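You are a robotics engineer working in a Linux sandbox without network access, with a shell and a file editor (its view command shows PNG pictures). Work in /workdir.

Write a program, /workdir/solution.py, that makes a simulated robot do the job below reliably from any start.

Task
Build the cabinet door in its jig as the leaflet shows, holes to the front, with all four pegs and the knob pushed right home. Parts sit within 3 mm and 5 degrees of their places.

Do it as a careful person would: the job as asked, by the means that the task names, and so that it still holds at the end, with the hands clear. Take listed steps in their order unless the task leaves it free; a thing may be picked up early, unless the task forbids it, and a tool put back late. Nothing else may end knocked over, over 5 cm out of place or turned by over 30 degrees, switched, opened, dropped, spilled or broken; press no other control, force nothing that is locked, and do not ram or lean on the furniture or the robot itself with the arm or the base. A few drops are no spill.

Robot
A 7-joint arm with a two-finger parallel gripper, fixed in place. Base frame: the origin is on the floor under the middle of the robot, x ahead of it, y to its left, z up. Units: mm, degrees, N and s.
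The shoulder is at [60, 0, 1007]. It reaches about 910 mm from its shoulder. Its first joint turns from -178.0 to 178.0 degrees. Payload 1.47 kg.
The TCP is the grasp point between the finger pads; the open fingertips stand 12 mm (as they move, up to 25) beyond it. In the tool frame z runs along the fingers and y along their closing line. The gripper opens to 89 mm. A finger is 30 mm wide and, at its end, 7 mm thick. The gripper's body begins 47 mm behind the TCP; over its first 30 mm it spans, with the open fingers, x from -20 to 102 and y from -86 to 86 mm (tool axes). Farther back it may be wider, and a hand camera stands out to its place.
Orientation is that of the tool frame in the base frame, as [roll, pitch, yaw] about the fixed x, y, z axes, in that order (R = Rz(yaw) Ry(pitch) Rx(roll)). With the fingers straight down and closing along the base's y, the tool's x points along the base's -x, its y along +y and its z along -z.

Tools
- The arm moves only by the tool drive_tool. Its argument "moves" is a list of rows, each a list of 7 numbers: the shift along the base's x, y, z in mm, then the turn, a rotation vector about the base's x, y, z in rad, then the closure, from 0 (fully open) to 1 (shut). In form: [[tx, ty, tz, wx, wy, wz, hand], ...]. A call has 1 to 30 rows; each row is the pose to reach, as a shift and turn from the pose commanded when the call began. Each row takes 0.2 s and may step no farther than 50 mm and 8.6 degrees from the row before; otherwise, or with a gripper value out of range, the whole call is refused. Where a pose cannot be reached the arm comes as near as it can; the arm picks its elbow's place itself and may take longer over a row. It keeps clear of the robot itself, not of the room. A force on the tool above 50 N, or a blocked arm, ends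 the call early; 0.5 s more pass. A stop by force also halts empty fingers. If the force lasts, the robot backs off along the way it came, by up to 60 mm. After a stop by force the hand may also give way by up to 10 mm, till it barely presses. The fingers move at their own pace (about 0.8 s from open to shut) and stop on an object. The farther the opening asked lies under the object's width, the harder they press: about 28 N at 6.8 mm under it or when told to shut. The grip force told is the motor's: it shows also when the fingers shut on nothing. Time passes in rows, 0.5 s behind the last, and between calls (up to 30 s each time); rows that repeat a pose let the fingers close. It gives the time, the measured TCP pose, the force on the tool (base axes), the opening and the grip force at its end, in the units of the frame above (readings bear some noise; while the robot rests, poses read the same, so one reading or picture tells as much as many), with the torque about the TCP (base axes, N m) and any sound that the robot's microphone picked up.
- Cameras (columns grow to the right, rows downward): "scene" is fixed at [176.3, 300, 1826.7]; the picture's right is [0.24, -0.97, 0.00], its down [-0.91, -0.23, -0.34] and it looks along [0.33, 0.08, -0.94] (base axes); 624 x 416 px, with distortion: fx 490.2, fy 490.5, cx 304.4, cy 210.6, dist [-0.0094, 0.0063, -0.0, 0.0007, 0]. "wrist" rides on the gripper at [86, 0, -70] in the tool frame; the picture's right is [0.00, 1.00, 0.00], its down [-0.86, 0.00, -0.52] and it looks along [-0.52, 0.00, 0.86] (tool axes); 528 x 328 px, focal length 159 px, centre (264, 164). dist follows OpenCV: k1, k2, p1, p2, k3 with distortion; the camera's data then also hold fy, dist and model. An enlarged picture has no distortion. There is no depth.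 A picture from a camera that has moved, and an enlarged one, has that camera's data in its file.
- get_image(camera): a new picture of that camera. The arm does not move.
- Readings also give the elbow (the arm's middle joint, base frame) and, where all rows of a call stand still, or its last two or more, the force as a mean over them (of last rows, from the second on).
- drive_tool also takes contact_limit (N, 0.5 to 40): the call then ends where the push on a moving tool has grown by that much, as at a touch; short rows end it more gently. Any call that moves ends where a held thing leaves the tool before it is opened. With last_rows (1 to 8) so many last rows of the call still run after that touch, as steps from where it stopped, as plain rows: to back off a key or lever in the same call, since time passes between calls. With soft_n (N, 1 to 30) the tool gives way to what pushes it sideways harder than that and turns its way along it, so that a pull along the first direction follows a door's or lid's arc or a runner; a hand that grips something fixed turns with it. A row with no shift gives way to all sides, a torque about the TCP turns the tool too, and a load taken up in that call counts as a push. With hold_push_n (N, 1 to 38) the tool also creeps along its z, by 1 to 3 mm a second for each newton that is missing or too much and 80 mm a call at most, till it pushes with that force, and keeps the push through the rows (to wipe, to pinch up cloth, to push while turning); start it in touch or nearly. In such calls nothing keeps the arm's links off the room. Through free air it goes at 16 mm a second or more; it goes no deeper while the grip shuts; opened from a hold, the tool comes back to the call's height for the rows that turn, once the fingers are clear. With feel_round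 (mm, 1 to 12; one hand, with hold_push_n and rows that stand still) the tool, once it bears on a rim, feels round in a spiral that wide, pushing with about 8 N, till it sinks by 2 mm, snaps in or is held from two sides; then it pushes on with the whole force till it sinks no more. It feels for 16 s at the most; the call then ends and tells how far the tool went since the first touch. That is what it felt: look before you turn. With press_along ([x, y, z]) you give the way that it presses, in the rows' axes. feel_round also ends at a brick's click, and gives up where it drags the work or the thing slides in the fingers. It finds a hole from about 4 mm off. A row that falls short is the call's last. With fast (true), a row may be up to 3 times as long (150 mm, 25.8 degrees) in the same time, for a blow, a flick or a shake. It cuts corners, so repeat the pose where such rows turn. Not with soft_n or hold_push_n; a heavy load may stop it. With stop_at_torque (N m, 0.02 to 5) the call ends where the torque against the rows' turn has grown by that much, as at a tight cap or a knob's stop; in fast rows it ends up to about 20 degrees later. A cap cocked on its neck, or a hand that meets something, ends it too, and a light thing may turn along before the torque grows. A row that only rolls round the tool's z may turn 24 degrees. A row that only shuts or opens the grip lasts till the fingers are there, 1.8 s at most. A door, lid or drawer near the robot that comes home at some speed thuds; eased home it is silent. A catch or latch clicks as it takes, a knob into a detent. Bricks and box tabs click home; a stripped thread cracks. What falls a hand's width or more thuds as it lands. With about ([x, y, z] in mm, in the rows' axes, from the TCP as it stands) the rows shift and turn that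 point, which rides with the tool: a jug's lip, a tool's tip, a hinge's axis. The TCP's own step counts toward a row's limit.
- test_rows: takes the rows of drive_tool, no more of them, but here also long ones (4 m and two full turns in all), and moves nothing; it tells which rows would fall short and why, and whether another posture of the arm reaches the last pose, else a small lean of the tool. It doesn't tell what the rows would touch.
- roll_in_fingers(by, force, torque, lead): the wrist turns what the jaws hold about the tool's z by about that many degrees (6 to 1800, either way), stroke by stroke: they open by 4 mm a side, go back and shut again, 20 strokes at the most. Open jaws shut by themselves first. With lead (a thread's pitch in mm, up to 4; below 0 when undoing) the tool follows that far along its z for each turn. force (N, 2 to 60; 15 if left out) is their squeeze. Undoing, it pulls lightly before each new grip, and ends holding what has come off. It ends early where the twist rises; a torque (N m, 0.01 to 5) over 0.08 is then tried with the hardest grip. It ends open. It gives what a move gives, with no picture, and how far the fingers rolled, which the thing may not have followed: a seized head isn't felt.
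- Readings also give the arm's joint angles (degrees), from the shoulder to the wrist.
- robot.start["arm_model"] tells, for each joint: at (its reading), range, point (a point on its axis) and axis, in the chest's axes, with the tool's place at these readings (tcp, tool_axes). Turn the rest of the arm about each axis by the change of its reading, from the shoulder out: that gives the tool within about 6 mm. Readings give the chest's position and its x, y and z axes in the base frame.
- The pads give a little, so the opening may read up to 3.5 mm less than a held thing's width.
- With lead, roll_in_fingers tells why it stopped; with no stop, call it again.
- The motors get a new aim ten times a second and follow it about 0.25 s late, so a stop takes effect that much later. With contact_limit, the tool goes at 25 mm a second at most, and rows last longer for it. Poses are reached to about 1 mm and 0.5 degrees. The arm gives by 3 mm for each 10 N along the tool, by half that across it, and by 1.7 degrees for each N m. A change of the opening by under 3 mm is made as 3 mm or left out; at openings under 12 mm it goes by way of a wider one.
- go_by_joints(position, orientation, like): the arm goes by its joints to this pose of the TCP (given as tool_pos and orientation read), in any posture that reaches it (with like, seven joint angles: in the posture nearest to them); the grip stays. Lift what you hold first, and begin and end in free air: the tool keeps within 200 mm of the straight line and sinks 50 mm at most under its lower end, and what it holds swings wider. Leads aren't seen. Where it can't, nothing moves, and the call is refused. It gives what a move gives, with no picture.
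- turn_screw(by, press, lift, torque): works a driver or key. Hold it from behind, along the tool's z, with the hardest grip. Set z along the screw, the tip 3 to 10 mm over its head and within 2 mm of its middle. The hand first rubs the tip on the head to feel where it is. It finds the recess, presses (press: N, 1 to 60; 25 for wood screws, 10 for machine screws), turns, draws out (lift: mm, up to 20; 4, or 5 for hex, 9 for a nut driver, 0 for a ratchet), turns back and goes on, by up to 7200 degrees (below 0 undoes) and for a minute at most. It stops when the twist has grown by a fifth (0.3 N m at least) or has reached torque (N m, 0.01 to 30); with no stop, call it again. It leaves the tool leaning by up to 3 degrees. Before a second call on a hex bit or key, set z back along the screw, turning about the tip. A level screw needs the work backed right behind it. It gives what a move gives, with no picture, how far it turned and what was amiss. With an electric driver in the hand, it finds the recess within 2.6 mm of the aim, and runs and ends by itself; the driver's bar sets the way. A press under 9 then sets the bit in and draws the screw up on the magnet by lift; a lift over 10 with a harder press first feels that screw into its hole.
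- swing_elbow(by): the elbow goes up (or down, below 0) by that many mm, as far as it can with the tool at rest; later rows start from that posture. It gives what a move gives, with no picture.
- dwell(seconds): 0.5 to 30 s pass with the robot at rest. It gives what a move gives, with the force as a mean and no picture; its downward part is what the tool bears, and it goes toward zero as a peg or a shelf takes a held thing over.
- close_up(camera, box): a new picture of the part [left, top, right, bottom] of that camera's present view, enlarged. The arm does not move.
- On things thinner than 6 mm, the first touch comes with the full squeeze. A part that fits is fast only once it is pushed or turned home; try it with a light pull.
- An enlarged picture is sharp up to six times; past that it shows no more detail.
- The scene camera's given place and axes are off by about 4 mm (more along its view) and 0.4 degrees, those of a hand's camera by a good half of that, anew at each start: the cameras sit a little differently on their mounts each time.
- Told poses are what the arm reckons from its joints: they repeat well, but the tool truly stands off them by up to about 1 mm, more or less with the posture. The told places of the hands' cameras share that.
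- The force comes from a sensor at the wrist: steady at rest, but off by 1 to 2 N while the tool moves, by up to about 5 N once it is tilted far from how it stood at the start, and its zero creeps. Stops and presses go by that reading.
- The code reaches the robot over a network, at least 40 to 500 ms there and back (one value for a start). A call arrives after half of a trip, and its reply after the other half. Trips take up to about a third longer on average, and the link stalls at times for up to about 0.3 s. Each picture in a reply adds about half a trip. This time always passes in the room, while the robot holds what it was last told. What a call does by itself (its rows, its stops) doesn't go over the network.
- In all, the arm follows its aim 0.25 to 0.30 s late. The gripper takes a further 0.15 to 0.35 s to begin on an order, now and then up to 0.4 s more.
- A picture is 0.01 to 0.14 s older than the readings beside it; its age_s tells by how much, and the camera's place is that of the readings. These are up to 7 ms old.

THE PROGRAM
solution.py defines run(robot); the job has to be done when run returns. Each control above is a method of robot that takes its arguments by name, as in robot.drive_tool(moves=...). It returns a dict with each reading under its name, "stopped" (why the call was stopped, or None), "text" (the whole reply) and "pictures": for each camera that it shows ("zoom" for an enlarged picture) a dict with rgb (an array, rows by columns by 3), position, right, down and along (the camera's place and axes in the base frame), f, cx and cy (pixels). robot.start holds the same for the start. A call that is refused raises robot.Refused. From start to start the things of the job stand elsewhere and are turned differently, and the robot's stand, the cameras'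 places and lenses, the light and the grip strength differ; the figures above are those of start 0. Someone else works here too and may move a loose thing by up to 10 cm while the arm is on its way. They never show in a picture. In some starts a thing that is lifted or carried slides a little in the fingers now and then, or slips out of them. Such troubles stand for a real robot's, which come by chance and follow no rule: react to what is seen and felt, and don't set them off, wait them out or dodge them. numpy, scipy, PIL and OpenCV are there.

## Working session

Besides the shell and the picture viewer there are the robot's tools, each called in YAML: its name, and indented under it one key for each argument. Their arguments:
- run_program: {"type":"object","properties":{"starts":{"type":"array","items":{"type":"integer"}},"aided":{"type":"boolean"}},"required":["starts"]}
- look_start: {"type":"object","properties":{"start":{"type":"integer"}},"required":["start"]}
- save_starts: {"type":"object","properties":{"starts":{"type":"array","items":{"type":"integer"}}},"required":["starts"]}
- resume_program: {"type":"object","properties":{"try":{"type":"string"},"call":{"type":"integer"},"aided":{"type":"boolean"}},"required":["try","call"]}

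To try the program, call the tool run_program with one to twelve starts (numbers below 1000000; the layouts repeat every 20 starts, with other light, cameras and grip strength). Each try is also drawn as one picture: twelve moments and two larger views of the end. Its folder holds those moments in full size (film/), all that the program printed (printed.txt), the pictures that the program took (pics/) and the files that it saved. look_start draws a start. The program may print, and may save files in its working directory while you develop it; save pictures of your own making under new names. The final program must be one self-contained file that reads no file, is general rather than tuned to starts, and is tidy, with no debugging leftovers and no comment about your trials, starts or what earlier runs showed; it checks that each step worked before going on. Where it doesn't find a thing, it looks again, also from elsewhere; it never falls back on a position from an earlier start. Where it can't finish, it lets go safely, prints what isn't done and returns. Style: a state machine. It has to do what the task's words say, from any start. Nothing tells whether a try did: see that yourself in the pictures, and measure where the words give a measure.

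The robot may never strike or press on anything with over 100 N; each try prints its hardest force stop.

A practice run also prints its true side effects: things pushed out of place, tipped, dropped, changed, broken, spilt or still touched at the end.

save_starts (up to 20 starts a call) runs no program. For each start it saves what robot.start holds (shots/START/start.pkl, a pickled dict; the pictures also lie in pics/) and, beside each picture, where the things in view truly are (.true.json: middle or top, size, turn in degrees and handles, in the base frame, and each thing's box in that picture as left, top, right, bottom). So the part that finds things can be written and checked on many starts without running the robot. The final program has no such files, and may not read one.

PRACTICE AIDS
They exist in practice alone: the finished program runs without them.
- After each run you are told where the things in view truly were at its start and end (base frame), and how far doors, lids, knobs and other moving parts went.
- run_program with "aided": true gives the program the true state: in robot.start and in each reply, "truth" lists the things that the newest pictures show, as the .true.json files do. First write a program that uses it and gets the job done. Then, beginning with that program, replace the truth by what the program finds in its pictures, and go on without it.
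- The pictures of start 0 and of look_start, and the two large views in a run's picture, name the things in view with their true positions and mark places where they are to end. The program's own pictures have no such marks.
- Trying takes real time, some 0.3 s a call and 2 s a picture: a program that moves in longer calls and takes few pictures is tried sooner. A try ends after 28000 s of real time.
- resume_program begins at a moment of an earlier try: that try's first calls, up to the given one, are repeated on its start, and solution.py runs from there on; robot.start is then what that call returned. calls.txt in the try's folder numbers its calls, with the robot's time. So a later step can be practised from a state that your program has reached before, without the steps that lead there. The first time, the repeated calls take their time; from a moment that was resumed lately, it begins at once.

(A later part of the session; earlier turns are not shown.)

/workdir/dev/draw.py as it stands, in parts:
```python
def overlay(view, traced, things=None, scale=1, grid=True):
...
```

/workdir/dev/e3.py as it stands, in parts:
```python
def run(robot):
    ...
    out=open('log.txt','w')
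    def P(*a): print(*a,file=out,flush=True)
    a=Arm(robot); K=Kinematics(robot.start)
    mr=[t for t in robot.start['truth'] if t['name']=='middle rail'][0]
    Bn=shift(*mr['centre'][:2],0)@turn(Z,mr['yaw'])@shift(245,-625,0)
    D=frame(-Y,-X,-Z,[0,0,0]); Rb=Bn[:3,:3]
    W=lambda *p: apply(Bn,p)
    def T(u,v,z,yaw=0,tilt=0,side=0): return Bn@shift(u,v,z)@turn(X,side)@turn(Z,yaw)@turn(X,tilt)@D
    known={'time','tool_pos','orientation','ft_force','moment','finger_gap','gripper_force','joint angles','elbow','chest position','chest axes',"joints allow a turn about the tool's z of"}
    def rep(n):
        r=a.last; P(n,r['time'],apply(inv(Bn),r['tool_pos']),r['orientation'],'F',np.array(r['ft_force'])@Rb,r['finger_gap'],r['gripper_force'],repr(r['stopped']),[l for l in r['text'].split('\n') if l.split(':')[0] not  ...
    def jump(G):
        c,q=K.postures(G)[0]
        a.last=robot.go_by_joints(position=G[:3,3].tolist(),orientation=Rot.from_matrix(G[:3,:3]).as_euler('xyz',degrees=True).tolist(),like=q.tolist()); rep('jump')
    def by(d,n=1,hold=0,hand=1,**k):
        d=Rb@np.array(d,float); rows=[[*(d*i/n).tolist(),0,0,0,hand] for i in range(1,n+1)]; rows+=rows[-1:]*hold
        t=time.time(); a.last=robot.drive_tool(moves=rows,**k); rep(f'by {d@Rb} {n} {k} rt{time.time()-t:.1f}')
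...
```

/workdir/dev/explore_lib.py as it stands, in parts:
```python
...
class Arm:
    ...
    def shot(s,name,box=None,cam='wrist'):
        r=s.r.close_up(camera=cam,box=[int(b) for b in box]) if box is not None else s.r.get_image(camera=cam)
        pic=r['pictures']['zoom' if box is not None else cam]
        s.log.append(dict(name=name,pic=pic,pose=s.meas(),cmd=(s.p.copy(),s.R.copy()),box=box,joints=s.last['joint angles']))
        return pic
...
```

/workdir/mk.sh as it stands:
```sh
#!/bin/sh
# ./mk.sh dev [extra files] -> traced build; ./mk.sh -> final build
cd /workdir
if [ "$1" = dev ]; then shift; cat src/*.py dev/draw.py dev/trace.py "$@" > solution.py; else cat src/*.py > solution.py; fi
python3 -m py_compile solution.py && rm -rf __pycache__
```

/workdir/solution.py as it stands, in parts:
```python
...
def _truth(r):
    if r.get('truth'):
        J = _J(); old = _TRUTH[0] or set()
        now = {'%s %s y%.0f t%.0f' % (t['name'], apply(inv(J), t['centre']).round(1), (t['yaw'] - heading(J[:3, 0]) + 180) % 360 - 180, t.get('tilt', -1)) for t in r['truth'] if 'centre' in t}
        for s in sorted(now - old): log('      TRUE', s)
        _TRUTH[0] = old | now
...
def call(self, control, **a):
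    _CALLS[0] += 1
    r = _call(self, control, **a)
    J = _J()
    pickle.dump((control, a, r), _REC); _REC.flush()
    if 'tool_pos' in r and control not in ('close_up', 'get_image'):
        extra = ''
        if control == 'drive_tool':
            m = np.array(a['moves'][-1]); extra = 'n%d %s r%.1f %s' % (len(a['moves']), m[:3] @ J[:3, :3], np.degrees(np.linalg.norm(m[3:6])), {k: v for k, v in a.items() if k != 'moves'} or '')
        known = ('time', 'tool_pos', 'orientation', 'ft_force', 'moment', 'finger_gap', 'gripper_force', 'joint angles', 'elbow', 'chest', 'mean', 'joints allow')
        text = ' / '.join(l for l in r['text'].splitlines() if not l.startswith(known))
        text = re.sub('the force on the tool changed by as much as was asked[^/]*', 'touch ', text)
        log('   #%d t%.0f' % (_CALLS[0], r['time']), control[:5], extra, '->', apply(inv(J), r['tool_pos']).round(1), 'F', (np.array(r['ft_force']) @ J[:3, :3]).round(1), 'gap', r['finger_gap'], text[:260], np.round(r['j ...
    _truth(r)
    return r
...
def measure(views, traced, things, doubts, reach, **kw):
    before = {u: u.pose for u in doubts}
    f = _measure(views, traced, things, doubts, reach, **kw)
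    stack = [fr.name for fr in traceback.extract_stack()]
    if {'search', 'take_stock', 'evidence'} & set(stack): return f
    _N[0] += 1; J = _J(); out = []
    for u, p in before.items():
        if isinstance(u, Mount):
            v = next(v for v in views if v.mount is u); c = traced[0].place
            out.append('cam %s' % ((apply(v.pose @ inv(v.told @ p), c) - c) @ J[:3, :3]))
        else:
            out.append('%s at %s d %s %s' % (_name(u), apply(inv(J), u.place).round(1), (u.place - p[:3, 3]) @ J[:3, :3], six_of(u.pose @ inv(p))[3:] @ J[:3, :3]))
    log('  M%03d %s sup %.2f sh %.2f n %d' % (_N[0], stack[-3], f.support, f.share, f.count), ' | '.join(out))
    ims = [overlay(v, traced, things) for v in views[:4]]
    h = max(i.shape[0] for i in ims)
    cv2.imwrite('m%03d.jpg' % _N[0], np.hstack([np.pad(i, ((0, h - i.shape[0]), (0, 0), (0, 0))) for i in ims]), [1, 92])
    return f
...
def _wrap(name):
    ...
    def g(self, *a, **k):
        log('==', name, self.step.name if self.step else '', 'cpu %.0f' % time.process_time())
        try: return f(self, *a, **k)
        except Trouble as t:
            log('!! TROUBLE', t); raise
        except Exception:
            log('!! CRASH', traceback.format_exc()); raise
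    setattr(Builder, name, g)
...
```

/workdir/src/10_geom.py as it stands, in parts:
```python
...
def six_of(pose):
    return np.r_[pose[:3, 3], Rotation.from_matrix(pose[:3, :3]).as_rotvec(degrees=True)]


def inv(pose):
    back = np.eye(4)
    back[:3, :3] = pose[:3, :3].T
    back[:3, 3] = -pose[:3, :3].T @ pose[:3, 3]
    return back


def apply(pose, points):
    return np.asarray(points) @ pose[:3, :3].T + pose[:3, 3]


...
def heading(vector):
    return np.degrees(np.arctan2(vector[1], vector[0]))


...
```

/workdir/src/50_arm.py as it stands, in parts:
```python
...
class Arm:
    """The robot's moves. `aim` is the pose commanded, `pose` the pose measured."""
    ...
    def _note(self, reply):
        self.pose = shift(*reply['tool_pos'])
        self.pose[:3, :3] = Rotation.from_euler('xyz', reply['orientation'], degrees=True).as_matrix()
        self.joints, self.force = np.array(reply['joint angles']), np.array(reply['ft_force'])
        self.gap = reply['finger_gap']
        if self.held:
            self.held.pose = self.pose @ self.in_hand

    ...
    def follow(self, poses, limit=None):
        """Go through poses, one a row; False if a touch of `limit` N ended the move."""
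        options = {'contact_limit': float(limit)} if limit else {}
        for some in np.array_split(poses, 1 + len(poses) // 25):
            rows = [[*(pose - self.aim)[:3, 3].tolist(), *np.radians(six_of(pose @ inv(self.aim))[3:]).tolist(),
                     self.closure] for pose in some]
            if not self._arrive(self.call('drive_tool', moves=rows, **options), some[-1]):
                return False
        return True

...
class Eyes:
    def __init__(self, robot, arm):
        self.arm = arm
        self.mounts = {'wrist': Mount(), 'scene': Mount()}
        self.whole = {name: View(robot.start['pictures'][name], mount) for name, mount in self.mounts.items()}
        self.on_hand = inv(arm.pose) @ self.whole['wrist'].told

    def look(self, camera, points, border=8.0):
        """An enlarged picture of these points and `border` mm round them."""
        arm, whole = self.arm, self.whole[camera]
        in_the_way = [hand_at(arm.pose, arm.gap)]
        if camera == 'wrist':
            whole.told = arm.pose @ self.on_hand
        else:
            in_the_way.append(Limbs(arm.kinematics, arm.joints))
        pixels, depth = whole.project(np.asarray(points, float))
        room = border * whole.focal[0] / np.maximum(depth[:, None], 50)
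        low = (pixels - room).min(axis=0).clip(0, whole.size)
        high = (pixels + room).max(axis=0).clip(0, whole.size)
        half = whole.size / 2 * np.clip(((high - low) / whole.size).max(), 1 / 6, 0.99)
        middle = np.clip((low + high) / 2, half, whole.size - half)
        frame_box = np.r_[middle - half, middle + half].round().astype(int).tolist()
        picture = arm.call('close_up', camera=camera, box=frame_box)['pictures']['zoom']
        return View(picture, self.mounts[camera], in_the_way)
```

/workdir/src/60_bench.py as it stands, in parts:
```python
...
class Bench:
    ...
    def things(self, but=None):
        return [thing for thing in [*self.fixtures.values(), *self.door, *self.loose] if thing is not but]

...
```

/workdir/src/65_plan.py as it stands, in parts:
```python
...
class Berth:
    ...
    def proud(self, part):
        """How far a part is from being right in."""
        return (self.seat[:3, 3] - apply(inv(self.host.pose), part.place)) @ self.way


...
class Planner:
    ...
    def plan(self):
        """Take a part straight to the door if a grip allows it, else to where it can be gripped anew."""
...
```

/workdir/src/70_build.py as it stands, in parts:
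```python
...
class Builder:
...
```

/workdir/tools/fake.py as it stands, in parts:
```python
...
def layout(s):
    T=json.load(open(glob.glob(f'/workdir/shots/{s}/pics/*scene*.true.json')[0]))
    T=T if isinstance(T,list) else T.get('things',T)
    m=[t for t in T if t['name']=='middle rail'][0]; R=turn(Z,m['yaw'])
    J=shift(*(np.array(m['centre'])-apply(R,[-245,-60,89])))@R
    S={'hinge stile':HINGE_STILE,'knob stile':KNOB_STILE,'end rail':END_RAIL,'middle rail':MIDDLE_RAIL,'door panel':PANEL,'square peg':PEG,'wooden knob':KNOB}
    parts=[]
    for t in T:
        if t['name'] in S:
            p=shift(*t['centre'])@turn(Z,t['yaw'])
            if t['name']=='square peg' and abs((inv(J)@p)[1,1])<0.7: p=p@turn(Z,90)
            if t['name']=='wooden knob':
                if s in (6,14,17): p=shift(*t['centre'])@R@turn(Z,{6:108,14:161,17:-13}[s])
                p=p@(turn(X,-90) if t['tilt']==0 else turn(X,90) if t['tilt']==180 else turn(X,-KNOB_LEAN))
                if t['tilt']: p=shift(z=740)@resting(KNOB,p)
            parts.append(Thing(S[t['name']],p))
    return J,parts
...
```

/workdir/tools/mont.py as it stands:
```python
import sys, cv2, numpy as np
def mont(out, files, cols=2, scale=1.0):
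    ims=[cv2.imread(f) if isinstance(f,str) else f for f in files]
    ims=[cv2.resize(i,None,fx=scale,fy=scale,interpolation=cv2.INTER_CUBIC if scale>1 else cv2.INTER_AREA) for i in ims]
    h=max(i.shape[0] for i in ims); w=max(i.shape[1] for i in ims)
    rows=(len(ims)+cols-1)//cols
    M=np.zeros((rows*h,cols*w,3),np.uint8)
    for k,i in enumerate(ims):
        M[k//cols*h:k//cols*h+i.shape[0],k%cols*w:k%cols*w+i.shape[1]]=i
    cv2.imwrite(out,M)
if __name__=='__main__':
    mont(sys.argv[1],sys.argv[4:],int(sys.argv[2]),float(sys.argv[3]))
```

```bash
cd /workdir && cat dev/draw.py; cat > dev/trace.py <<'E'
# ======================= dev tracing (not part of the program) =======================
import pickle, time, traceback, sys, re
np.set_printoptions(precision=2, suppress=True, linewidth=200)
_REC = open('rec.pkl', 'wb'); _LOG = open('log.txt', 'w'); _B = [None]; _N = [0]; _CALLS = [0]; _TRUTH = [None]; _NOW = []; _VIEWS = []
NAMES = {id(v): k for k, v in list(globals().items()) if isinstance(v, Shape)}
TRUE_NAMES = {'HINGE_STILE': 'hinge stile', 'KNOB_STILE': 'knob stile', 'END_RAIL': 'end rail', 'MIDDLE_RAIL': 'middle rail', 'PANEL': 'door panel', 'PEG': 'square peg', 'KNOB': 'wooden knob'}
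def log(*a):
    print(*a, file=_LOG); _LOG.flush()
def _J():
    b = _B[0]
    return b.bench.jig.pose if b and b.bench else np.eye(4)
def _name(t):
    return NAMES.get(id(getattr(t, 'shape', None)), 'door')
def _truth(r):
    if r.get('truth'):
        J = _J(); old = _TRUTH[0] or set()
        now = {'%s %s y%.0f t%.0f' % (t['name'], apply(inv(J), t['centre']).round(1), (t['yaw'] - heading(J[:3, 0]) + 180) % 360 - 180, t.get('tilt', -1)) for t in r['truth'] if 'centre' in t}
        for s in sorted(now - old): log('      TRUE', s)
        _TRUTH[0] = old | now
        _NOW.extend(t for t in r['truth'] if 'centre' in t)
def _err(part):
    c = [(part.place - t['centre']) @ _J()[:3, :3] for t in _NOW if t['name'] == TRUE_NAMES.get(_name(part))]
    if not c: return 'err ?'
    e = min(c, key=np.linalg.norm)
    return ('ERR %s' if np.linalg.norm(e) > 2.5 else 'err %s') % e.round(1)
_call = Arm.call
def call(self, control, **a):
    _CALLS[0] += 1
    r = _call(self, control, **a)
    J = _J()
    pickle.dump((control, a, r if control == 'close_up' else {k: v for k, v in r.items() if k != 'pictures'}), _REC); _REC.flush()
    if 'tool_pos' in r and control not in ('close_up', 'get_image'):
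        extra = ''; del _NOW[:]; del _VIEWS[:]
        if control == 'drive_tool':
            m = np.array(a['moves'][-1]); extra = 'n%d %s r%.0f %s' % (len(a['moves']), (m[:3] @ J[:3, :3]).round(1), np.degrees(np.linalg.norm(m[3:6])), {k: v for k, v in a.items() if k != 'moves'} or '')
        known = ('time', 'tool_pos', 'orientation', 'ft_force', 'moment', 'finger_gap', 'gripper_force', 'joint angles', 'elbow', 'chest', 'mean', 'joints allow')
        text = ' / '.join(l for l in r['text'].splitlines() if not l.startswith(known))
        text = re.sub('the force on the tool changed by as much as was asked[^/]*', 'touch ', text)
        log('   #%d t%.0f' % (_CALLS[0], r['time']), control[:5], extra, '->', apply(inv(J), r['tool_pos']).round(1), 'F', (np.array(r['ft_force']) @ J[:3, :3]).round().astype(int), 'gap', r['finger_gap'], text[:260], np.round(r['joint angles']).astype(int) if control != 'drive_tool' or 'reach' in text else '')
    _truth(r)
    return r
Arm.call = call
_look = Eyes.look
def look(self, *a, **k):
    _VIEWS.append(_look(self, *a, **k)); return _VIEWS[-1]
Eyes.look = look
def _draw(views, traced, things):
    _N[0] += 1
    ims = [overlay(v, traced, things) for v in views[:4]]
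    h = max(i.shape[0] for i in ims)
    cv2.imwrite('m%03d.jpg' % _N[0], np.hstack([np.pad(i, ((0, h - i.shape[0]), (0, 0), (0, 0))) for i in ims]), [1, 92])
def _moved(u, p):
    J = _J()
    return '%s at %s d %s %s' % (_name(u), apply(inv(J), u.place).round(1), ((u.place - p[:3, 3]) @ J[:3, :3]).round(1), (six_of(u.pose @ inv(p))[3:] @ J[:3, :3]).round(1))
_sight = Builder.sight
def sight(self, part, *a, **k):
    p = part.pose; del _VIEWS[:]
    s = _sight(self, part, *a, **k); host = self.plan.berth.host
    _draw(_VIEWS, [part, host], [host] + [t for t in self.bench.things() if t not in self.bench.door and t.shape is not host.shape])
    log('  M%03d sight %.2f' % (_N[0], s), _moved(part, p), _err(part), 'host', six_of(inv(self.plan.berth.nominal) @ host.pose).round(1), 'proud %.1f' % self.plan.berth.proud(part))
    return s
Builder.sight = sight
_confirm = Bench.confirm
def confirm(self, views, kind, part):
    p = part.pose
    s = _confirm(self, views, kind, part)
    _draw(views, [part], self.things())
    log('  M%03d confirm' % _N[0], s, _moved(part, p), _err(part))
    return s
Bench.confirm = confirm
_add = Bench.add
def add(self, kind, parts, views):
    r = _add(self, kind, parts, views)
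    for part in r: log('  found', _name(part), six_of(inv(_J()) @ part.pose).round(), _err(part))
    return r
Bench.add = add
_init = Builder.__init__
def init(self, robot):
    _init(self, robot); _B[0] = self; pickle.dump(robot.start, _REC)
Builder.__init__ = init
def _wrap(name):
    f = getattr(Builder, name)
    @functools.wraps(f)
    def g(self, *a, **k):
        log('==', name, self.step.name if self.step else '', 'cpu %.0f' % time.process_time(),
            'grip w%d c%.0f gap %d %s %s' % (self.plan.grip.width, self.plan.grip.cost, self.plan.gap, (inv(_J()) @ self.plan.pick)[:3, 2].round(2), 'HOME' if self.plan.berth.final else 'perch') if name == 'grasp' else '')
        try: return f(self, *a, **k)
        except Trouble as t:
            log('!! TROUBLE', t); raise
        except Exception:
            log('!! CRASH', traceback.format_exc()); raise
    setattr(Builder, name, g)
for _n in 'find_jig calibrate survey approach grasp fit press check inspect recover finish give_up look_around carry release drag let_go'.split():
    if hasattr(Builder, _n): _wrap(_n)
E
./mk.sh dev; df -h /workdir | tail -1; du -sh runs
```

```text
def overlay(view, traced, things=None, scale=1, grid=True):
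    im = cv2.resize(np.ascontiguousarray(view.rgb[..., ::-1]), None, fx=scale, fy=scale, interpolation=cv2.INTER_CUBIC)
    for t in traced:
        tr = Trace(view, t, things if things is not None else traced, 1.0)
        if not tr.count: continue
        w = (tr.strengths*np.exp(-0.25*(tr.offsets/tr.blur[:,None])**2)).max(1)
        for p, x in zip(tr.pixels, w):
            cv2.circle(im, tuple(int(round(c*16)) for c in (p*scale-0.5)), 16, (0,255,0) if x>0.3 else (0,0,255), -1, cv2.LINE_AA, 4)
    return im
/dev/vda        252G  2.8G   79G   4% /
1.3G	runs
```

run_program:
  starts: [0,12,2,3,4,14]
  aided: true

```text
start 0: the program ran to its end; ended at 783 s after 415 calls; force stops 1, the hardest at 59 N; side effects: none; picture: runs/017_start0/film.png
truly, at the start (base frame, mm): hinge stile middle [404.0, 416.0, 762.0], turned -43.0 degrees; knob stile middle [344.0, 390.0, 762.0], turned -48.0 degrees; end rail middle [212.0, 559.0, 829.0], turned -45.0 degrees; middle rail middle [269.0, 615.0, 829.0], turned -45.0 degrees; end rail middle [325.0, 672.0, 829.0], turned 135.0 degrees; door panel middle [636.0, 269.0, 808.0], turned -45.0 degrees; door panel middle [686.0, 318.0, 808.0], turned -45.0 degrees; square peg middle [527.0, 244.0, 766.0], turned -45.0 degrees; square peg middle [550.0, 215.0, 766.0], turned -43.0 degrees; square peg middle [583.0, 187.0, 766.0], turned -45.0 degrees; square peg middle [607.0, 159.0, 766.0], turned -42.0 degrees; wooden knob middle [649.0, 122.0, 772.0], turned -45.0 degrees
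truly, at the end (base frame, mm): hinge stile middle [484.0, 484.0, 802.0], turned -45.0 degrees; knob stile middle [483.0, 486.0, 957.0], turned -45.0 degrees; end rail middle [393.0, 575.0, 880.0], turned -45.0 degrees; middle rail middle [483.0, 485.0, 880.0], turned -45.0 degrees; end rail middle [574.0, 395.0, 880.0], turned 135.0 degrees; door panel middle [439.0, 529.0, 879.0], turned -45.0 degrees; door panel middle [528.0, 440.0, 879.0], turned -45.0 degrees; square peg middle [385.0, 568.0, 950.0], turned -45.0 degrees; square peg middle [375.0, 555.0, 784.0], turned -38.0 degrees; square peg middle [566.0, 387.0, 810.0], turned -46.0 degrees; square peg middle [566.0, 388.0, 950.0], turned -45.0 degrees; wooden knob middle [520.0, 423.0, 961.0], turned 135.0 degrees; leaflet middle [871.0, 444.0, 873.0], turned -51.0 degrees
grasp: the fingers met something
fit: stopped in row 4: the force on the tool passed its limit at 59 N (the readings are from after the stop); the commanded pose is now the measured one
inspect: a pose is out of reach
calibrate: there is no free way
find_jig: there is no free way
find_jig: there is no free way
find_jig: there is no free way
find_jig: there is no free way
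find_jig: there is no free way
find_jig: there is no free way
find_jig: there is no free way
find_jig: there is no free way
Not done:

start 12: the program ran to its end; ended at 543 s after 331 calls; force stops 0; side effects: none; picture: runs/017_start12/film.png
truly, at the start (base frame, mm): hinge stile middle [531.0, 331.0, 762.0], turned -41.0 degrees; knob stile middle [463.0, 247.0, 762.0], turned -48.0 degrees; end rail middle [318.0, 453.0, 829.0], turned -45.0 degrees; middle rail middle [375.0, 509.0, 829.0], turned -45.0 degrees; end rail middle [431.0, 566.0, 829.0], turned 135.0 degrees; door panel middle [742.0, 163.0, 808.0], turned -45.0 degrees; door panel middle [792.0, 212.0, 808.0], turned -45.0 degrees; square peg middle [630.0, 138.0, 766.0], turned -48.0 degrees; square peg middle [661.0, 110.0, 766.0], turned -45.0 degrees; square peg middle [692.0, 77.0, 766.0], turned -51.0 degrees; square peg middle [720.0, 53.0, 766.0], turned -44.0 degrees; wooden knob middle [818.0, -41.0, 751.0], turned 37.0 degrees
truly, at the end (base frame, mm): hinge stile middle [590.0, 378.0, 802.0], turned -45.0 degrees; knob stile middle [591.0, 378.0, 957.0], turned -45.0 degrees; end rail middle [501.0, 468.0, 880.0], turned -45.0 degrees; middle rail middle [591.0, 377.0, 880.0], turned -45.0 degrees; end rail middle [681.0, 288.0, 880.0], turned 135.0 degrees; door panel middle [545.0, 423.0, 879.0], turned -45.0 degrees; door panel middle [636.0, 332.0, 879.0], turned -45.0 degrees; square peg middle [493.0, 460.0, 810.0], turned -45.0 degrees; square peg middle [673.0, 280.0, 810.0], turned -45.0 degrees; square peg middle [494.0, 460.0, 950.0], turned -44.0 degrees; square peg middle [674.0, 280.0, 950.0], turned -43.0 degrees; wooden knob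 middle [628.0, 315.0, 961.0], turned -47.0 degrees
grasp: the fingers met something

start 2: the program ran to its end; ended at 176 s after 71 calls; force stops 0; side effects: none; picture: runs/017_start2/film.png
truly, at the start (base frame, mm): hinge stile middle [380.0, 268.0, 762.0], turned -47.0 degrees; knob stile middle [296.0, 252.0, 762.0], turned -46.0 degrees; end rail middle [141.0, 417.0, 829.0], turned -45.0 degrees; middle rail middle [198.0, 474.0, 829.0], turned -45.0 degrees; end rail middle [255.0, 530.0, 829.0], turned 135.0 degrees; door panel middle [566.0, 127.0, 808.0], turned -45.0 degrees; door panel middle [615.0, 177.0, 808.0], turned -45.0 degrees; square peg middle [462.0, 100.0, 766.0], turned -52.0 degrees; square peg middle [489.0, 69.0, 766.0], turned -40.0 degrees; square peg middle [517.0, 37.0, 766.0], turned -40.0 degrees; square peg middle [541.0, 23.0, 766.0], turned -47.0 degrees; wooden knob middle [614.0, -63.0, 760.0], turned -64.0 degrees
truly, at the end (base frame, mm): hinge stile middle [252.0, 371.0, 786.0], turned 135.0 degrees; knob stile middle [296.0, 252.0, 762.0], turned -46.0 degrees; end rail middle [141.0, 417.0, 829.0], turned -45.0 degrees; middle rail middle [198.0, 474.0, 829.0], turned -45.0 degrees; end rail middle [255.0, 530.0, 829.0], turned 135.0 degrees; door panel middle [566.0, 127.0, 808.0], turned -45.0 degrees; door panel middle [615.0, 177.0, 808.0], turned -45.0 degrees; square peg middle [462.0, 100.0, 766.0], turned -52.0 degrees; square peg middle [489.0, 69.0, 766.0], turned -40.0 degrees; square peg middle [517.0, 37.0, 766.0], turned -40.0 degrees; square peg middle [541.0, 23.0, 766.0], turned -47.0 degrees; wooden knob middle [614.0, -63.0, 760.0], turned -64.0 degrees
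approach: there is no way to grip the hinge stile
approach: there is no way to grip the hinge stile
approach: there is no way to grip the hinge stile
approach: there is no way to grip the hinge stile
Not done: hinge stile, left rail, middle rail, right rail, left panel, right panel, knob stile, lower left peg, lower right peg, upper left peg, upper right peg, knob

start 3: the program ran to its end; ended at 82 s after 49 calls; force stops 0; side effects: none; picture: runs/017_start3/film.png
truly, at the start (base frame, mm): hinge stile middle [433.0, 281.0, 762.0], turned -42.0 degrees; knob stile middle [371.0, 244.0, 762.0], turned -45.0 degrees; end rail middle [212.0, 417.0, 829.0], turned -45.0 degrees; middle rail middle [269.0, 474.0, 829.0], turned -45.0 degrees; end rail middle [325.0, 530.0, 829.0], turned 135.0 degrees; door panel middle [636.0, 127.0, 808.0], turned -45.0 degrees; door panel middle [686.0, 177.0, 808.0], turned -45.0 degrees; square peg middle [526.0, 104.0, 766.0], turned -39.0 degrees; square peg middle [566.0, 61.0, 766.0], turned -46.0 degrees; square peg middle [583.0, 46.0, 766.0], turned -45.0 degrees; square peg middle [612.0, 18.0, 766.0], turned -45.0 degrees; wooden knob middle [649.0, -20.0, 772.0], turned -45.0 degrees
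truly, at the end (base frame, mm): hinge stile middle [447.0, 304.0, 762.0], turned -44.0 degrees; knob stile middle [371.0, 244.0, 762.0], turned -45.0 degrees; end rail middle [212.0, 417.0, 829.0], turned -45.0 degrees; middle rail middle [269.0, 474.0, 829.0], turned -45.0 degrees; end rail middle [325.0, 530.0, 829.0], turned 135.0 degrees; door panel middle [636.0, 127.0, 808.0], turned -45.0 degrees; door panel middle [686.0, 177.0, 808.0], turned -45.0 degrees; square peg middle [526.0, 104.0, 766.0], turned -39.0 degrees; square peg middle [566.0, 61.0, 766.0], turned -46.0 degrees; square peg middle [583.0, 46.0, 766.0], turned -45.0 degrees; square peg middle [612.0, 18.0, 766.0], turned -45.0 degrees; wooden knob middle [649.0, -20.0, 772.0], turned -45.0 degrees; leaflet middle [857.0, 301.0, 873.0], turned -48.0 degrees
carry: stopped in row 2: the held thing left the tool; the commanded pose is now the measured one
approach: there is no way to grip the hinge stile
approach: there is no way to grip the hinge stile
approach: there is no way to grip the hinge stile
approach: there is no way to grip the hinge stile
Not done: hinge stile, left rail, middle rail, right rail, left panel, right panel, knob stile, lower left peg, lower right peg, upper left peg, upper right peg, knob

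start 4: the program ran to its end; ended at 106 s after 52 calls; force stops 0; side effects: none; picture: runs/017_start4/film.png
truly, at the start (base frame, mm): hinge stile middle [505.0, 274.0, 762.0], turned -40.0 degrees; knob stile middle [440.0, 229.0, 762.0], turned -44.0 degrees; end rail middle [283.0, 417.0, 829.0], turned -45.0 degrees; middle rail middle [339.0, 474.0, 829.0], turned -45.0 degrees; end rail middle [396.0, 530.0, 829.0], turned 135.0 degrees; door panel middle [707.0, 127.0, 808.0], turned -45.0 degrees; door panel middle [757.0, 177.0, 808.0], turned -45.0 degrees; square peg middle [604.0, 103.0, 766.0], turned -47.0 degrees; square peg middle [634.0, 72.0, 766.0], turned -46.0 degrees; square peg middle [659.0, 43.0, 766.0], turned -48.0 degrees; square peg middle [681.0, 12.0, 766.0], turned -44.0 degrees; wooden knob middle [720.0, -20.0, 772.0], turned -45.0 degrees
truly, at the end (base frame, mm): hinge stile middle [486.0, 246.0, 749.0], turned -40.0 degrees; knob stile middle [440.0, 229.0, 762.0], turned -44.0 degrees; end rail middle [283.0, 417.0, 829.0], turned -45.0 degrees; middle rail middle [339.0, 474.0, 829.0], turned -45.0 degrees; end rail middle [396.0, 530.0, 829.0], turned 135.0 degrees; door panel middle [707.0, 127.0, 808.0], turned -45.0 degrees; door panel middle [757.0, 177.0, 808.0], turned -45.0 degrees; square peg middle [604.0, 103.0, 766.0], turned -47.0 degrees; square peg middle [634.0, 72.0, 766.0], turned -46.0 degrees; square peg middle [659.0, 43.0, 766.0], turned -48.0 degrees; square peg middle [681.0, 12.0, 766.0], turned -44.0 degrees; wooden knob middle [720.0, -20.0, 772.0], turned -45.0 degrees
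carry: stopped in row 2: the held thing left the tool; the commanded pose is now the measured one
approach: there is no way to grip the hinge stile
approach: there is no way to grip the hinge stile
approach: there is no way to grip the hinge stile
approach: there is no way to grip the hinge stile
Not done: hinge stile, left rail, middle rail, right rail, left panel, right panel, knob stile, lower left peg, lower right peg, upper left peg, upper right peg, knob

start 14: the program ran to its end; ended at 318 s after 229 calls; force stops 0; side effects: none; picture: runs/017_start14/film.png
truly, at the start (base frame, mm): hinge stile middle [522.0, 332.0, 762.0], turned -40.0 degrees; knob stile middle [491.0, 266.0, 762.0], turned -42.0 degrees; end rail middle [318.0, 453.0, 829.0], turned -45.0 degrees; middle rail middle [375.0, 509.0, 829.0], turned -45.0 degrees; end rail middle [431.0, 566.0, 829.0], turned 135.0 degrees; door panel middle [742.0, 163.0, 808.0], turned -45.0 degrees; door panel middle [792.0, 212.0, 808.0], turned -45.0 degrees; square peg middle [633.0, 138.0, 766.0], turned -45.0 degrees; square peg middle [649.0, 116.0, 766.0], turned -45.0 degrees; square peg middle [689.0, 81.0, 766.0], turned -45.0 degrees; square peg middle [708.0, 61.0, 766.0], turned -45.0 degrees; wooden knob middle [788.0, -9.0, 751.0], turned 180.0 degrees
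truly, at the end (base frame, mm): hinge stile middle [591.0, 378.0, 802.0], turned -45.0 degrees; knob stile middle [491.0, 266.0, 762.0], turned -42.0 degrees; end rail middle [501.0, 469.0, 880.0], turned -44.0 degrees; middle rail middle [591.0, 378.0, 880.0], turned -46.0 degrees; end rail middle [681.0, 288.0, 880.0], turned 135.0 degrees; door panel middle [740.0, 160.0, 808.0], turned -45.0 degrees; door panel middle [546.0, 424.0, 879.0], turned -45.0 degrees; square peg middle [633.0, 138.0, 766.0], turned -45.0 degrees; square peg middle [649.0, 116.0, 766.0], turned -45.0 degrees; square peg middle [689.0, 81.0, 766.0], turned -45.0 degrees; square peg middle [708.0, 61.0, 766.0], turned -45.0 degrees; wooden knob middle [788.0, -9.0, 751.0], turned 180.0 degrees
grasp: stopped in row 4: the held thing left the tool; the commanded pose is now the measured one
carry: the left panel has slid too far in the fingers
approach: there is no way to grip the right panel
approach: there is no way to grip the right panel
approach: there is no way to grip the right panel
approach: there is no way to grip the right panel
approach: there is no way to grip the right panel
Not done: right panel, knob stile, lower left peg, lower right peg, upper left peg, upper right peg, knob
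```

```bash
cd /workdir && for s in 2 3 4; do echo "=== $s"; grep -E "^==|!!|found|confirm|TRUE hinge|left the" runs/017_start$s/log.txt | sed 's/  */ /g' | cut -c1-150 | awk '/TROUBLE there is no way/{print; exit} {print}' | tail -22; done
```

```text
=== 2
 TRUE hinge stile [ 30.2 -95.5 301.4] y73 t90
 TRUE hinge stile [ 31.6 -95.5 175.4] y67 t90
 TRUE hinge stile [ 31.6 -95.5 176.4] y67 t90
== fit hinge stile cpu 48 
 TRUE hinge stile [ 30.2 -95.5 154.4] y-64 t90
 TRUE hinge stile [ 30.2 -95.5 154.4] y-55 t90
 TRUE hinge stile [ 30.2 -95.5 154.4] y-52 t90
 TRUE hinge stile [ 30.2 -95.5 154.4] y-51 t90
 TRUE hinge stile [ 30.2 -95.5 154.4] y-56 t90
 TRUE hinge stile [ 30.2 -95.5 149.4] y9 t90
 TRUE hinge stile [ 30.2 -95.5 149.4] y18 t90
 TRUE hinge stile [ 30.2 -95.5 149.4] y6 t90
 TRUE hinge stile [ 30.2 -95.5 149.4] y4 t90
== release hinge stile cpu 48 
 TRUE hinge stile [ 30.9 -94.8 149.4] y90 t90
== approach hinge stile cpu 49 
 M005 confirm False HINGE_STILE at [ 30. -95. 150.1] d [0. 0. 0.] [0. 0. 0.] err [-0.9 -0.2 0.6]
== look_around hinge stile cpu 51 
 TRUE hinge stile [-133.2 -94.9 45.4] y-180 t90
 found HINGE_STILE [ -17. -132. 23. 11. 180. -0.] ERR [116. -36.9 -22.9]
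== approach hinge stile cpu 103 
!! TROUBLE there is no way to grip the hinge stile
=== 3
 found KNOB_STILE [ -11. -150. 23. -0. 0. -0.] err [-0.8 -0.5 0.5]
 found PEG [ 320. -140. 26. 1. -1. 1.] err [-0.1 -1.7 -0.3]
 found PEG [ 280. -140. 26. 1. -1. 1.] err [ 0.3 -0.7 -0.5]
 found PEG [ 257. -141. 26. -0. -1. -1.] err [-0.2 -0.8 -0.6]
 found PEG [ 199. -139. 26. 1. -1. 6.] err [-0.1 -0.8 -0.9]
 found KNOB [ 374. -140. 33. -90. -1. 0.] err [ 0.1 -0.8 0.2]
== approach hinge stile cpu 19 
 M001 confirm True HINGE_STILE at [ 7.2 -80.5 23.6] d [-0.3 -0.3 0.5] [-0. 0.1 -0.1] err [-0.5 -0.7 1.1]
== grasp hinge stile cpu 20 grip w19 c0 gap 35 [-0. 0.01 -1. ] HOME
 TRUE hinge stile [ 7.7 -81.3 23.5] y3 t90
 TRUE hinge stile [ 7.7 -79.9 58.5] y3 t90
== carry hinge stile cpu 20 
 TRUE hinge stile [ 7. -80.6 83.5] y3 t90
 #27 t56 drive n2 [-7.3 30.7 25.9] r3 -> [ 0. -49.4 135.7] F [0 0 0] gap 0.0 stopped in row 2: the held thing left the tool; the commanded pose is now
 TRUE hinge stile [ 1.3 -53.7 23.5] y1 t90
!! TROUBLE stopped in row 2: the held thing left the tool; the commanded pose is now the measured one
== recover hinge stile cpu 20 
 TRUE hinge stile [ 1.3 -53.7 22.5] y1 t90
== look_around hinge stile cpu 20 
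 found HINGE_STILE [ 1. -54. 23. 0. 0. 1.] err [-0.1 -0.2 0.5]
== approach hinge stile cpu 23 
!! TROUBLE there is no way to grip the hinge stile
=== 4
 found PANEL [261. -45. 69. -0. 0. -0.] err [ 1.2 -0. 1.6]
 found PANEL [261. 26. 69. 0. -0. -0.] ERR [ 1.6 -0.5 1.9]
 found KNOB_STILE [ -1. -162. 23. 0. 0. 1.] err [-0.1 0.9 1.6]
 found PEG [ 324. -144. 26. 0. -1. 2.] err [0.8 0. 0.9]
 found PEG [ 286. -138. 26. 0. -2. -3.] err [ 1.1 -0.7 0.7]
 found PEG [ 248. -134. 26. -1. -1. -2.] err [1.3 1.2 0.7]
 found PEG [ 206. -134. 26. 1. -1. -1.] err [1.6 0.2 0.3]
== approach hinge stile cpu 21 
 M001 confirm True HINGE_STILE at [ 13. -83.8 23.8] d [-1. -0.5 0.5] [-0. 0.1 -0.1] ERR [0.1 1. 2.3]
== grasp hinge stile cpu 21 grip w19 c0 gap 35 [-0. 0.01 -1. ] HOME
 TRUE hinge stile [ 13.5 -84.1 22.5] y5 t90
 TRUE hinge stile [ 13.5 -84.1 56.5] y4 t90
== carry hinge stile cpu 21 
 #30 t65 drive n2 [ 0. 0. 25.] r0 -> [ 13.1 -84.1 109.5] F [0 0 0] gap 0.0 stopped in row 2: the held thing left the tool; the commanded pose is now t
 TRUE hinge stile [ 19.4 -118. 8.5] y5 t180
!! TROUBLE stopped in row 2: the held thing left the tool; the commanded pose is now the measured one
== recover hinge stile cpu 21 
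== look_around hinge stile cpu 21 
 found HINGE_STILE [ 19. -117. 11. 6. -125. -124.] err [-0.1 0.9 2.2]
 found KNOB [ 374. -140. 33. -90. 1. -2.] err [ 1.3 -1.1 1.4]
== approach hinge stile cpu 35 
!! TROUBLE there is no way to grip the hinge stile
```

```bash
cd /workdir && ls runs/017_start2/film | tail -3; python3 tools/mont.py /tmp/a.png 3 0.9 $(for s in 2 3 4; do ls runs/017_start$s/pics/*zoom.png | tail -3 | head -1; done) $(for s in 2 3 4; do ls runs/017_start$s/pics/*zoom.png | tail -1; done)
```

```text
09_133s.png
10_176s.png
11_176s.png
```

View /tmp/a.png

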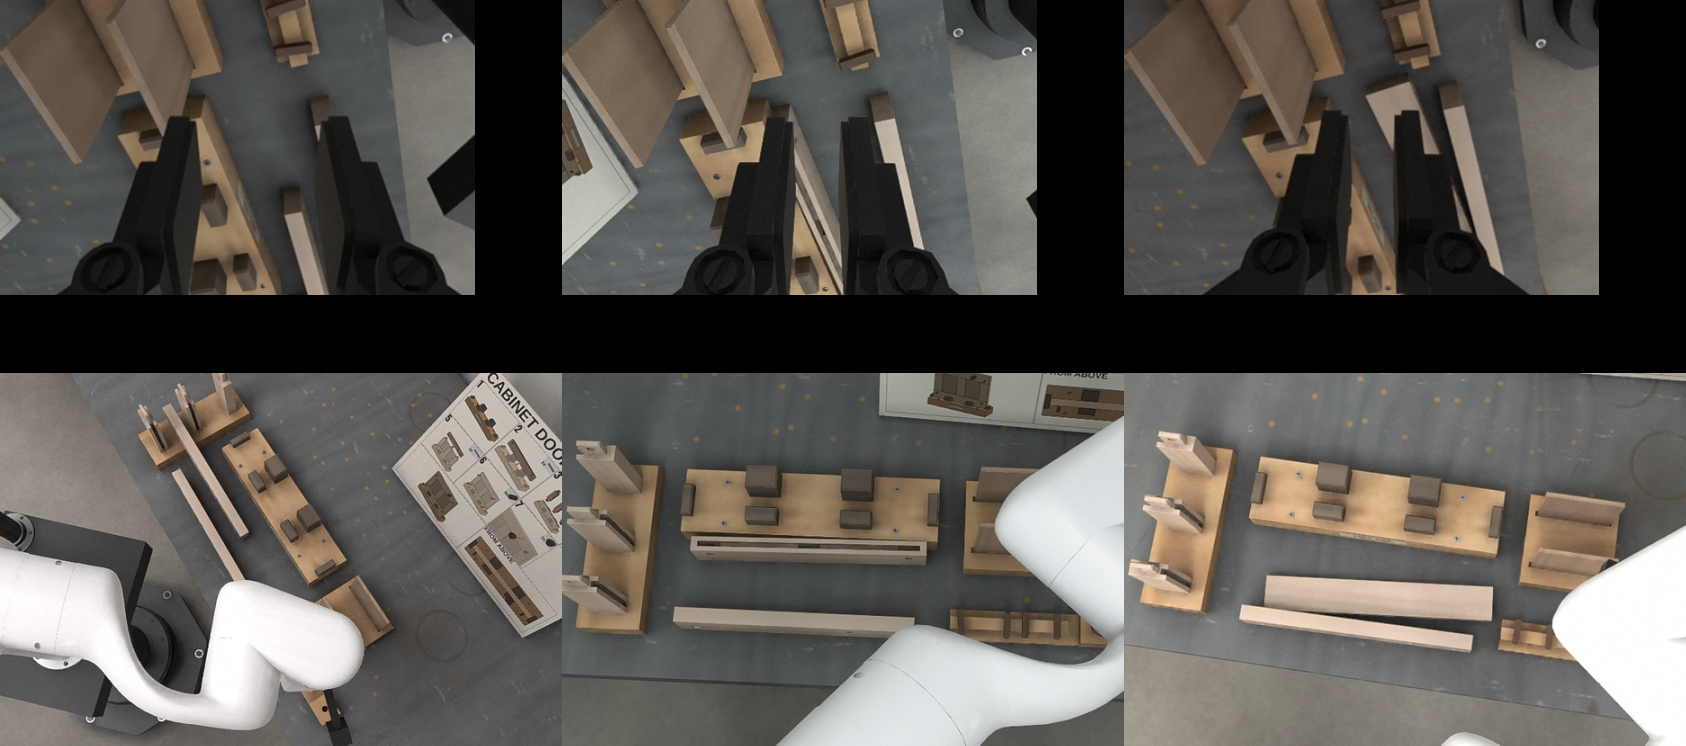

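```bash
cd /workdir && grep -E "^==|!!|found (HINGE|KNOB_S)|confirm|sight|TRUE (hinge|knob)|#2[0-9]|#4[0-9]" runs/017_start2/log.txt | sed 's/  */ /g' | cut -c1-150 | grep -v "TRUE hinge stile \[ 3[01]" | head -42; echo; echo ==== 14; sed -n '/approach left panel/,/TROUBLE there is no way/p' runs/017_start14/log.txt | grep -E "^==|!!|found|confirm|sight" | sed 's/  */ /g; s/cpu [0-9]*//' | cut -c1-150
```

```text
== find_jig cpu 1 
 TRUE hinge stile [380. 268. 762.] y-47 t90
 TRUE knob stile [296. 252. 762.] y-46 t90
== calibrate cpu 3 
 TRUE knob stile [ -17.8 -149.2 22. ] y-1 t90
== survey cpu 4 
 TRUE knob stile [ -17.9 -147.8 21.4] y-1 t90
 found HINGE_STILE [ 30. -71. 23. 180. -3. 0.] ERR [-0.5 6.4 1.4]
 found KNOB_STILE [ -19. -147. 23. 0. 0. -1.] err [-0.8 1.2 1.5]
== approach hinge stile cpu 21 
 M001 confirm True HINGE_STILE at [ 29.6 -71.2 22.7] d [-0. -0.5 -0.2] [ 0. -0. 0.3] ERR [-0.6 5.9 1.2]
== grasp hinge stile cpu 47 grip w19 c9 gap 29 [-0.31 0.01 -0.95] perch
 #21 t72 drive n1 [0. 0. 0.] r0 -> [ 47.4 -71.7 99.4] F [0 0 0] gap 28.8 
 #22 t73 drive n1 [-0.1 -0.4 -0.2] r0 -> [ 47.4 -71.7 99.4] F [0 0 0] gap 28.8 
 #23 t76 drive n3 [-18.5 0.5 -57.1] r0 {'contact_limit': 8.0} -> [ 28.7 -70.7 41.7] F [0 0 0] gap 28.8 
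 #24 t77 drive n1 [0. 0. 0.] r0 -> [ 28.7 -71.1 41.7] F [0 0 0] gap 18.8 
 #25 t78 drive n4 [ 0. 0. 35.] r0 -> [ 28.6 -71.4 77. ] F [ 0 0 -2] gap 18.8 
== carry hinge stile cpu 47 
 #26 t81 drive n5 [ -0. -0. 125.] r0 -> [ 28.2 -70.9 201.7] F [ 0 0 -2] gap 18.8 
 TRUE hinge stile [ 29.4 -70.7 181.4] y-2 t89
 #27 t84 drive n15 [-17.7 -23.8 99. ] r90 -> [ 9.9 -94.8 300.8] F [ 0 0 -2] gap 18.8 
 #28 t87 drive n9 [ -0. -0. -125.] r0 -> [ 10.9 -95.1 175.2] F [ 0 0 -2] gap 18.8 
 M002 sight 0.68 HINGE_STILE at [ 30.9 -95.2 177.1] d [ 0.7 -0.1 0.9] [-0.2 -0. -0.2] err [-0.7 0.3 0.7] host [-0.3 0.5 -0.4 0.3 0. 0.1] proud 28.0
== fit hinge stile cpu 48 
 M003 sight 0.68 HINGE_STILE at [ 30.1 -94.9 156.9] d [ 0.2 -0. 0.8] [-0. 0.1 -0.1] ERR [-0.1 0.6 2.5] host [-0.2 0.7 -0.4 0.3 -0. 0.1] proud 7.7
 M004 sight 0.67 HINGE_STILE at [ 30.4 -94.9 151.4] d [-0. 0.2 -0.4] [ 0. 0. -0.] err [0.2 0.6 2. ] host [-0.3 0.9 -0.5 0.4 0. 0.1] proud 2.6
== release hinge stile cpu 48 
 #41 t93 drive n1 [0. 0. 0.] r0 -> [ 10.3 -95.3 148.9] F [-1 0 -1] gap 34.4 
 #42 t95 drive n4 [-57.1 -0.5 18.5] r0 -> [-47.1 -96. 166.9] F [ 0 0 -1] gap 34.4 
== approach hinge stile cpu 49 
 #43 t99 drive n7 [ 0. 0. 170.] r0 -> [-47.2 -96. 337.3] F [ 0 0 -1] gap 34.4 
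 #44 t103 drive n17 [-374.6 -417.3 110.6] r73 -> [-421.8 -512.3 448.3] F [-1 0 -1] gap 34.4 
 #45 t108 drive n20 [537.3 417.8 0. ] r110 -> [116.1 -95.3 448.2] F [ 1 0 -1] gap 34.4 
 #46 t109 swing -> [115.4 -94.9 448.2] F [1 0 0] gap 34.4 [ 27 24 -39 89 78 145 58]
 #47 t113 drive n19 [ 0. 0. -280.] r0 -> [115.7 -95.4 167.7] F [ 1 -1 0] gap 34.4 
 M005 confirm False HINGE_STILE at [ 30. -95. 150.1] d [0. 0. 0.] [0. 0. 0.] err [-0.9 -0.2 0.6]
== look_around hinge stile cpu 51 
 #49 t114 drive n2 [-0. -0. 25.] r0 -> [115.4 -95.3 192.7] F [1 0 0] gap 34.4 
 TRUE hinge stile [-133.2 -94.9 45.4] y-180 t90
 found HINGE_STILE [ -17. -132. 23. 11. 180. -0.] ERR [116. -36.9 -22.9]
== approach hinge stile cpu 103 
!! TROUBLE there is no way to grip the hinge stile

==== 14
== approach left panel  
 M018 confirm True PANEL at [260.3 -45.6 69. ] d [-0.1 -1. 0.5] [-0.1 -0.4 0.2] err [ 1.6 -0.3 0.8]
== grasp left panel  grip w6 c5 gap 22 [ 0.26 -0. -0.96] HOME
== carry left panel  
 M019 sight 0.61 PANEL at [-61.8 -50.9 275. ] d [ 0.9 0.1 -17.2] [0. 0.2 0.3] err [0.5 0.3 0.8] host [ 0.4 0.8 0.8 0. -0. 0. ] proud 134.7
!! TROUBLE the left panel has slid too far in the fingers
== recover left panel  
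== carry left panel  
 M020 sight 0.78 PANEL at [260.8 -45.2 123.5] d [ 0.3 -0.1 0.1] [ 0.1 -0. -0.1] err [0.7 0.1 1.3] host [ 0.1 -0.1 0.3 -0.1 -0. -0. ] proud 54.7
== fit left panel  
 M021 sight 0.70 PANEL at [261.6 -45.1 105.7] d [0.6 0.1 1.6] [0.1 0.1 0. ] ERR [1.5 0.2 2.5] host [-0.1 0.1 0.4 -0. -0. 0. ] proud 36.8
 M022 sight 0.72 PANEL at [260.9 -45. 104.8] d [ 0.5 -0.1 0.5] [-0. -0.1 0. ] ERR [2.1 0.3 2.6] host [-0.2 0.1 0.4 -0. -0. -0. ] proud 35.9
 M023 sight 0.73 PANEL at [262.8 -44.5 70.3] d [ 1.5 -0.3 -1.5] [-0.4 -1.8 -0. ] ERR [3.4 0.1 1.1] host [-0.2 0.1 0.4 0. -0. 0. ] proud 1.3
== release left panel  
== approach left panel  
 M024 confirm False PANEL at [260.6 -44.7 69. ] d [0. 0. 0.] [0. 0. 0.] ERR [1.2 4.2 0.8]
== look_around left panel  
 found PANEL [400. 99. 3. 76. -57. -57.] ERR [140.5 74.4 -65.2]
== approach left panel  
 M025 confirm True PANEL at [259.9 25. 70. ] d [-0.6 -0.7 1. ] [-0.1 0.1 0.2] err [0.5 0.3 1.8]
== grasp left panel  grip w6 c6 gap 22 [ 0.5 0. -0.86] HOME
== carry left panel  
 M026 sight 0.77 PANEL at [-63.8 -50.6 293.5] d [ 0. -0.4 1.4] [-0.2 0.3 0.2] err [ 0.6 -0.1 2.3] host [ 0.4 0.4 1.2 -0. 0. 0.1] proud 152.8
== fit left panel  
 M027 sight 0.79 PANEL at [-63.2 0.5 293. ] d [-0.6 0. -0.2] [-0.1 0. -0. ] err [ 0.5 -0.6 1.8] host [ 0.2 0.1 1.1 -0.2 0. 0.1] proud 152.5
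== release left panel  
== check left panel  
 M028 sight 0.73 PANEL at [-63.2 0.4 141.7] d [ 0.4 -0.2 1.1] [0.1 0.1 0.1] ERR [ 1.2 -0. 2.5] host [0.2 0.7 0.9 0. 0. 0. ] proud 1.3
== approach right panel  
!! TROUBLE there is no way to grip the right panel
```

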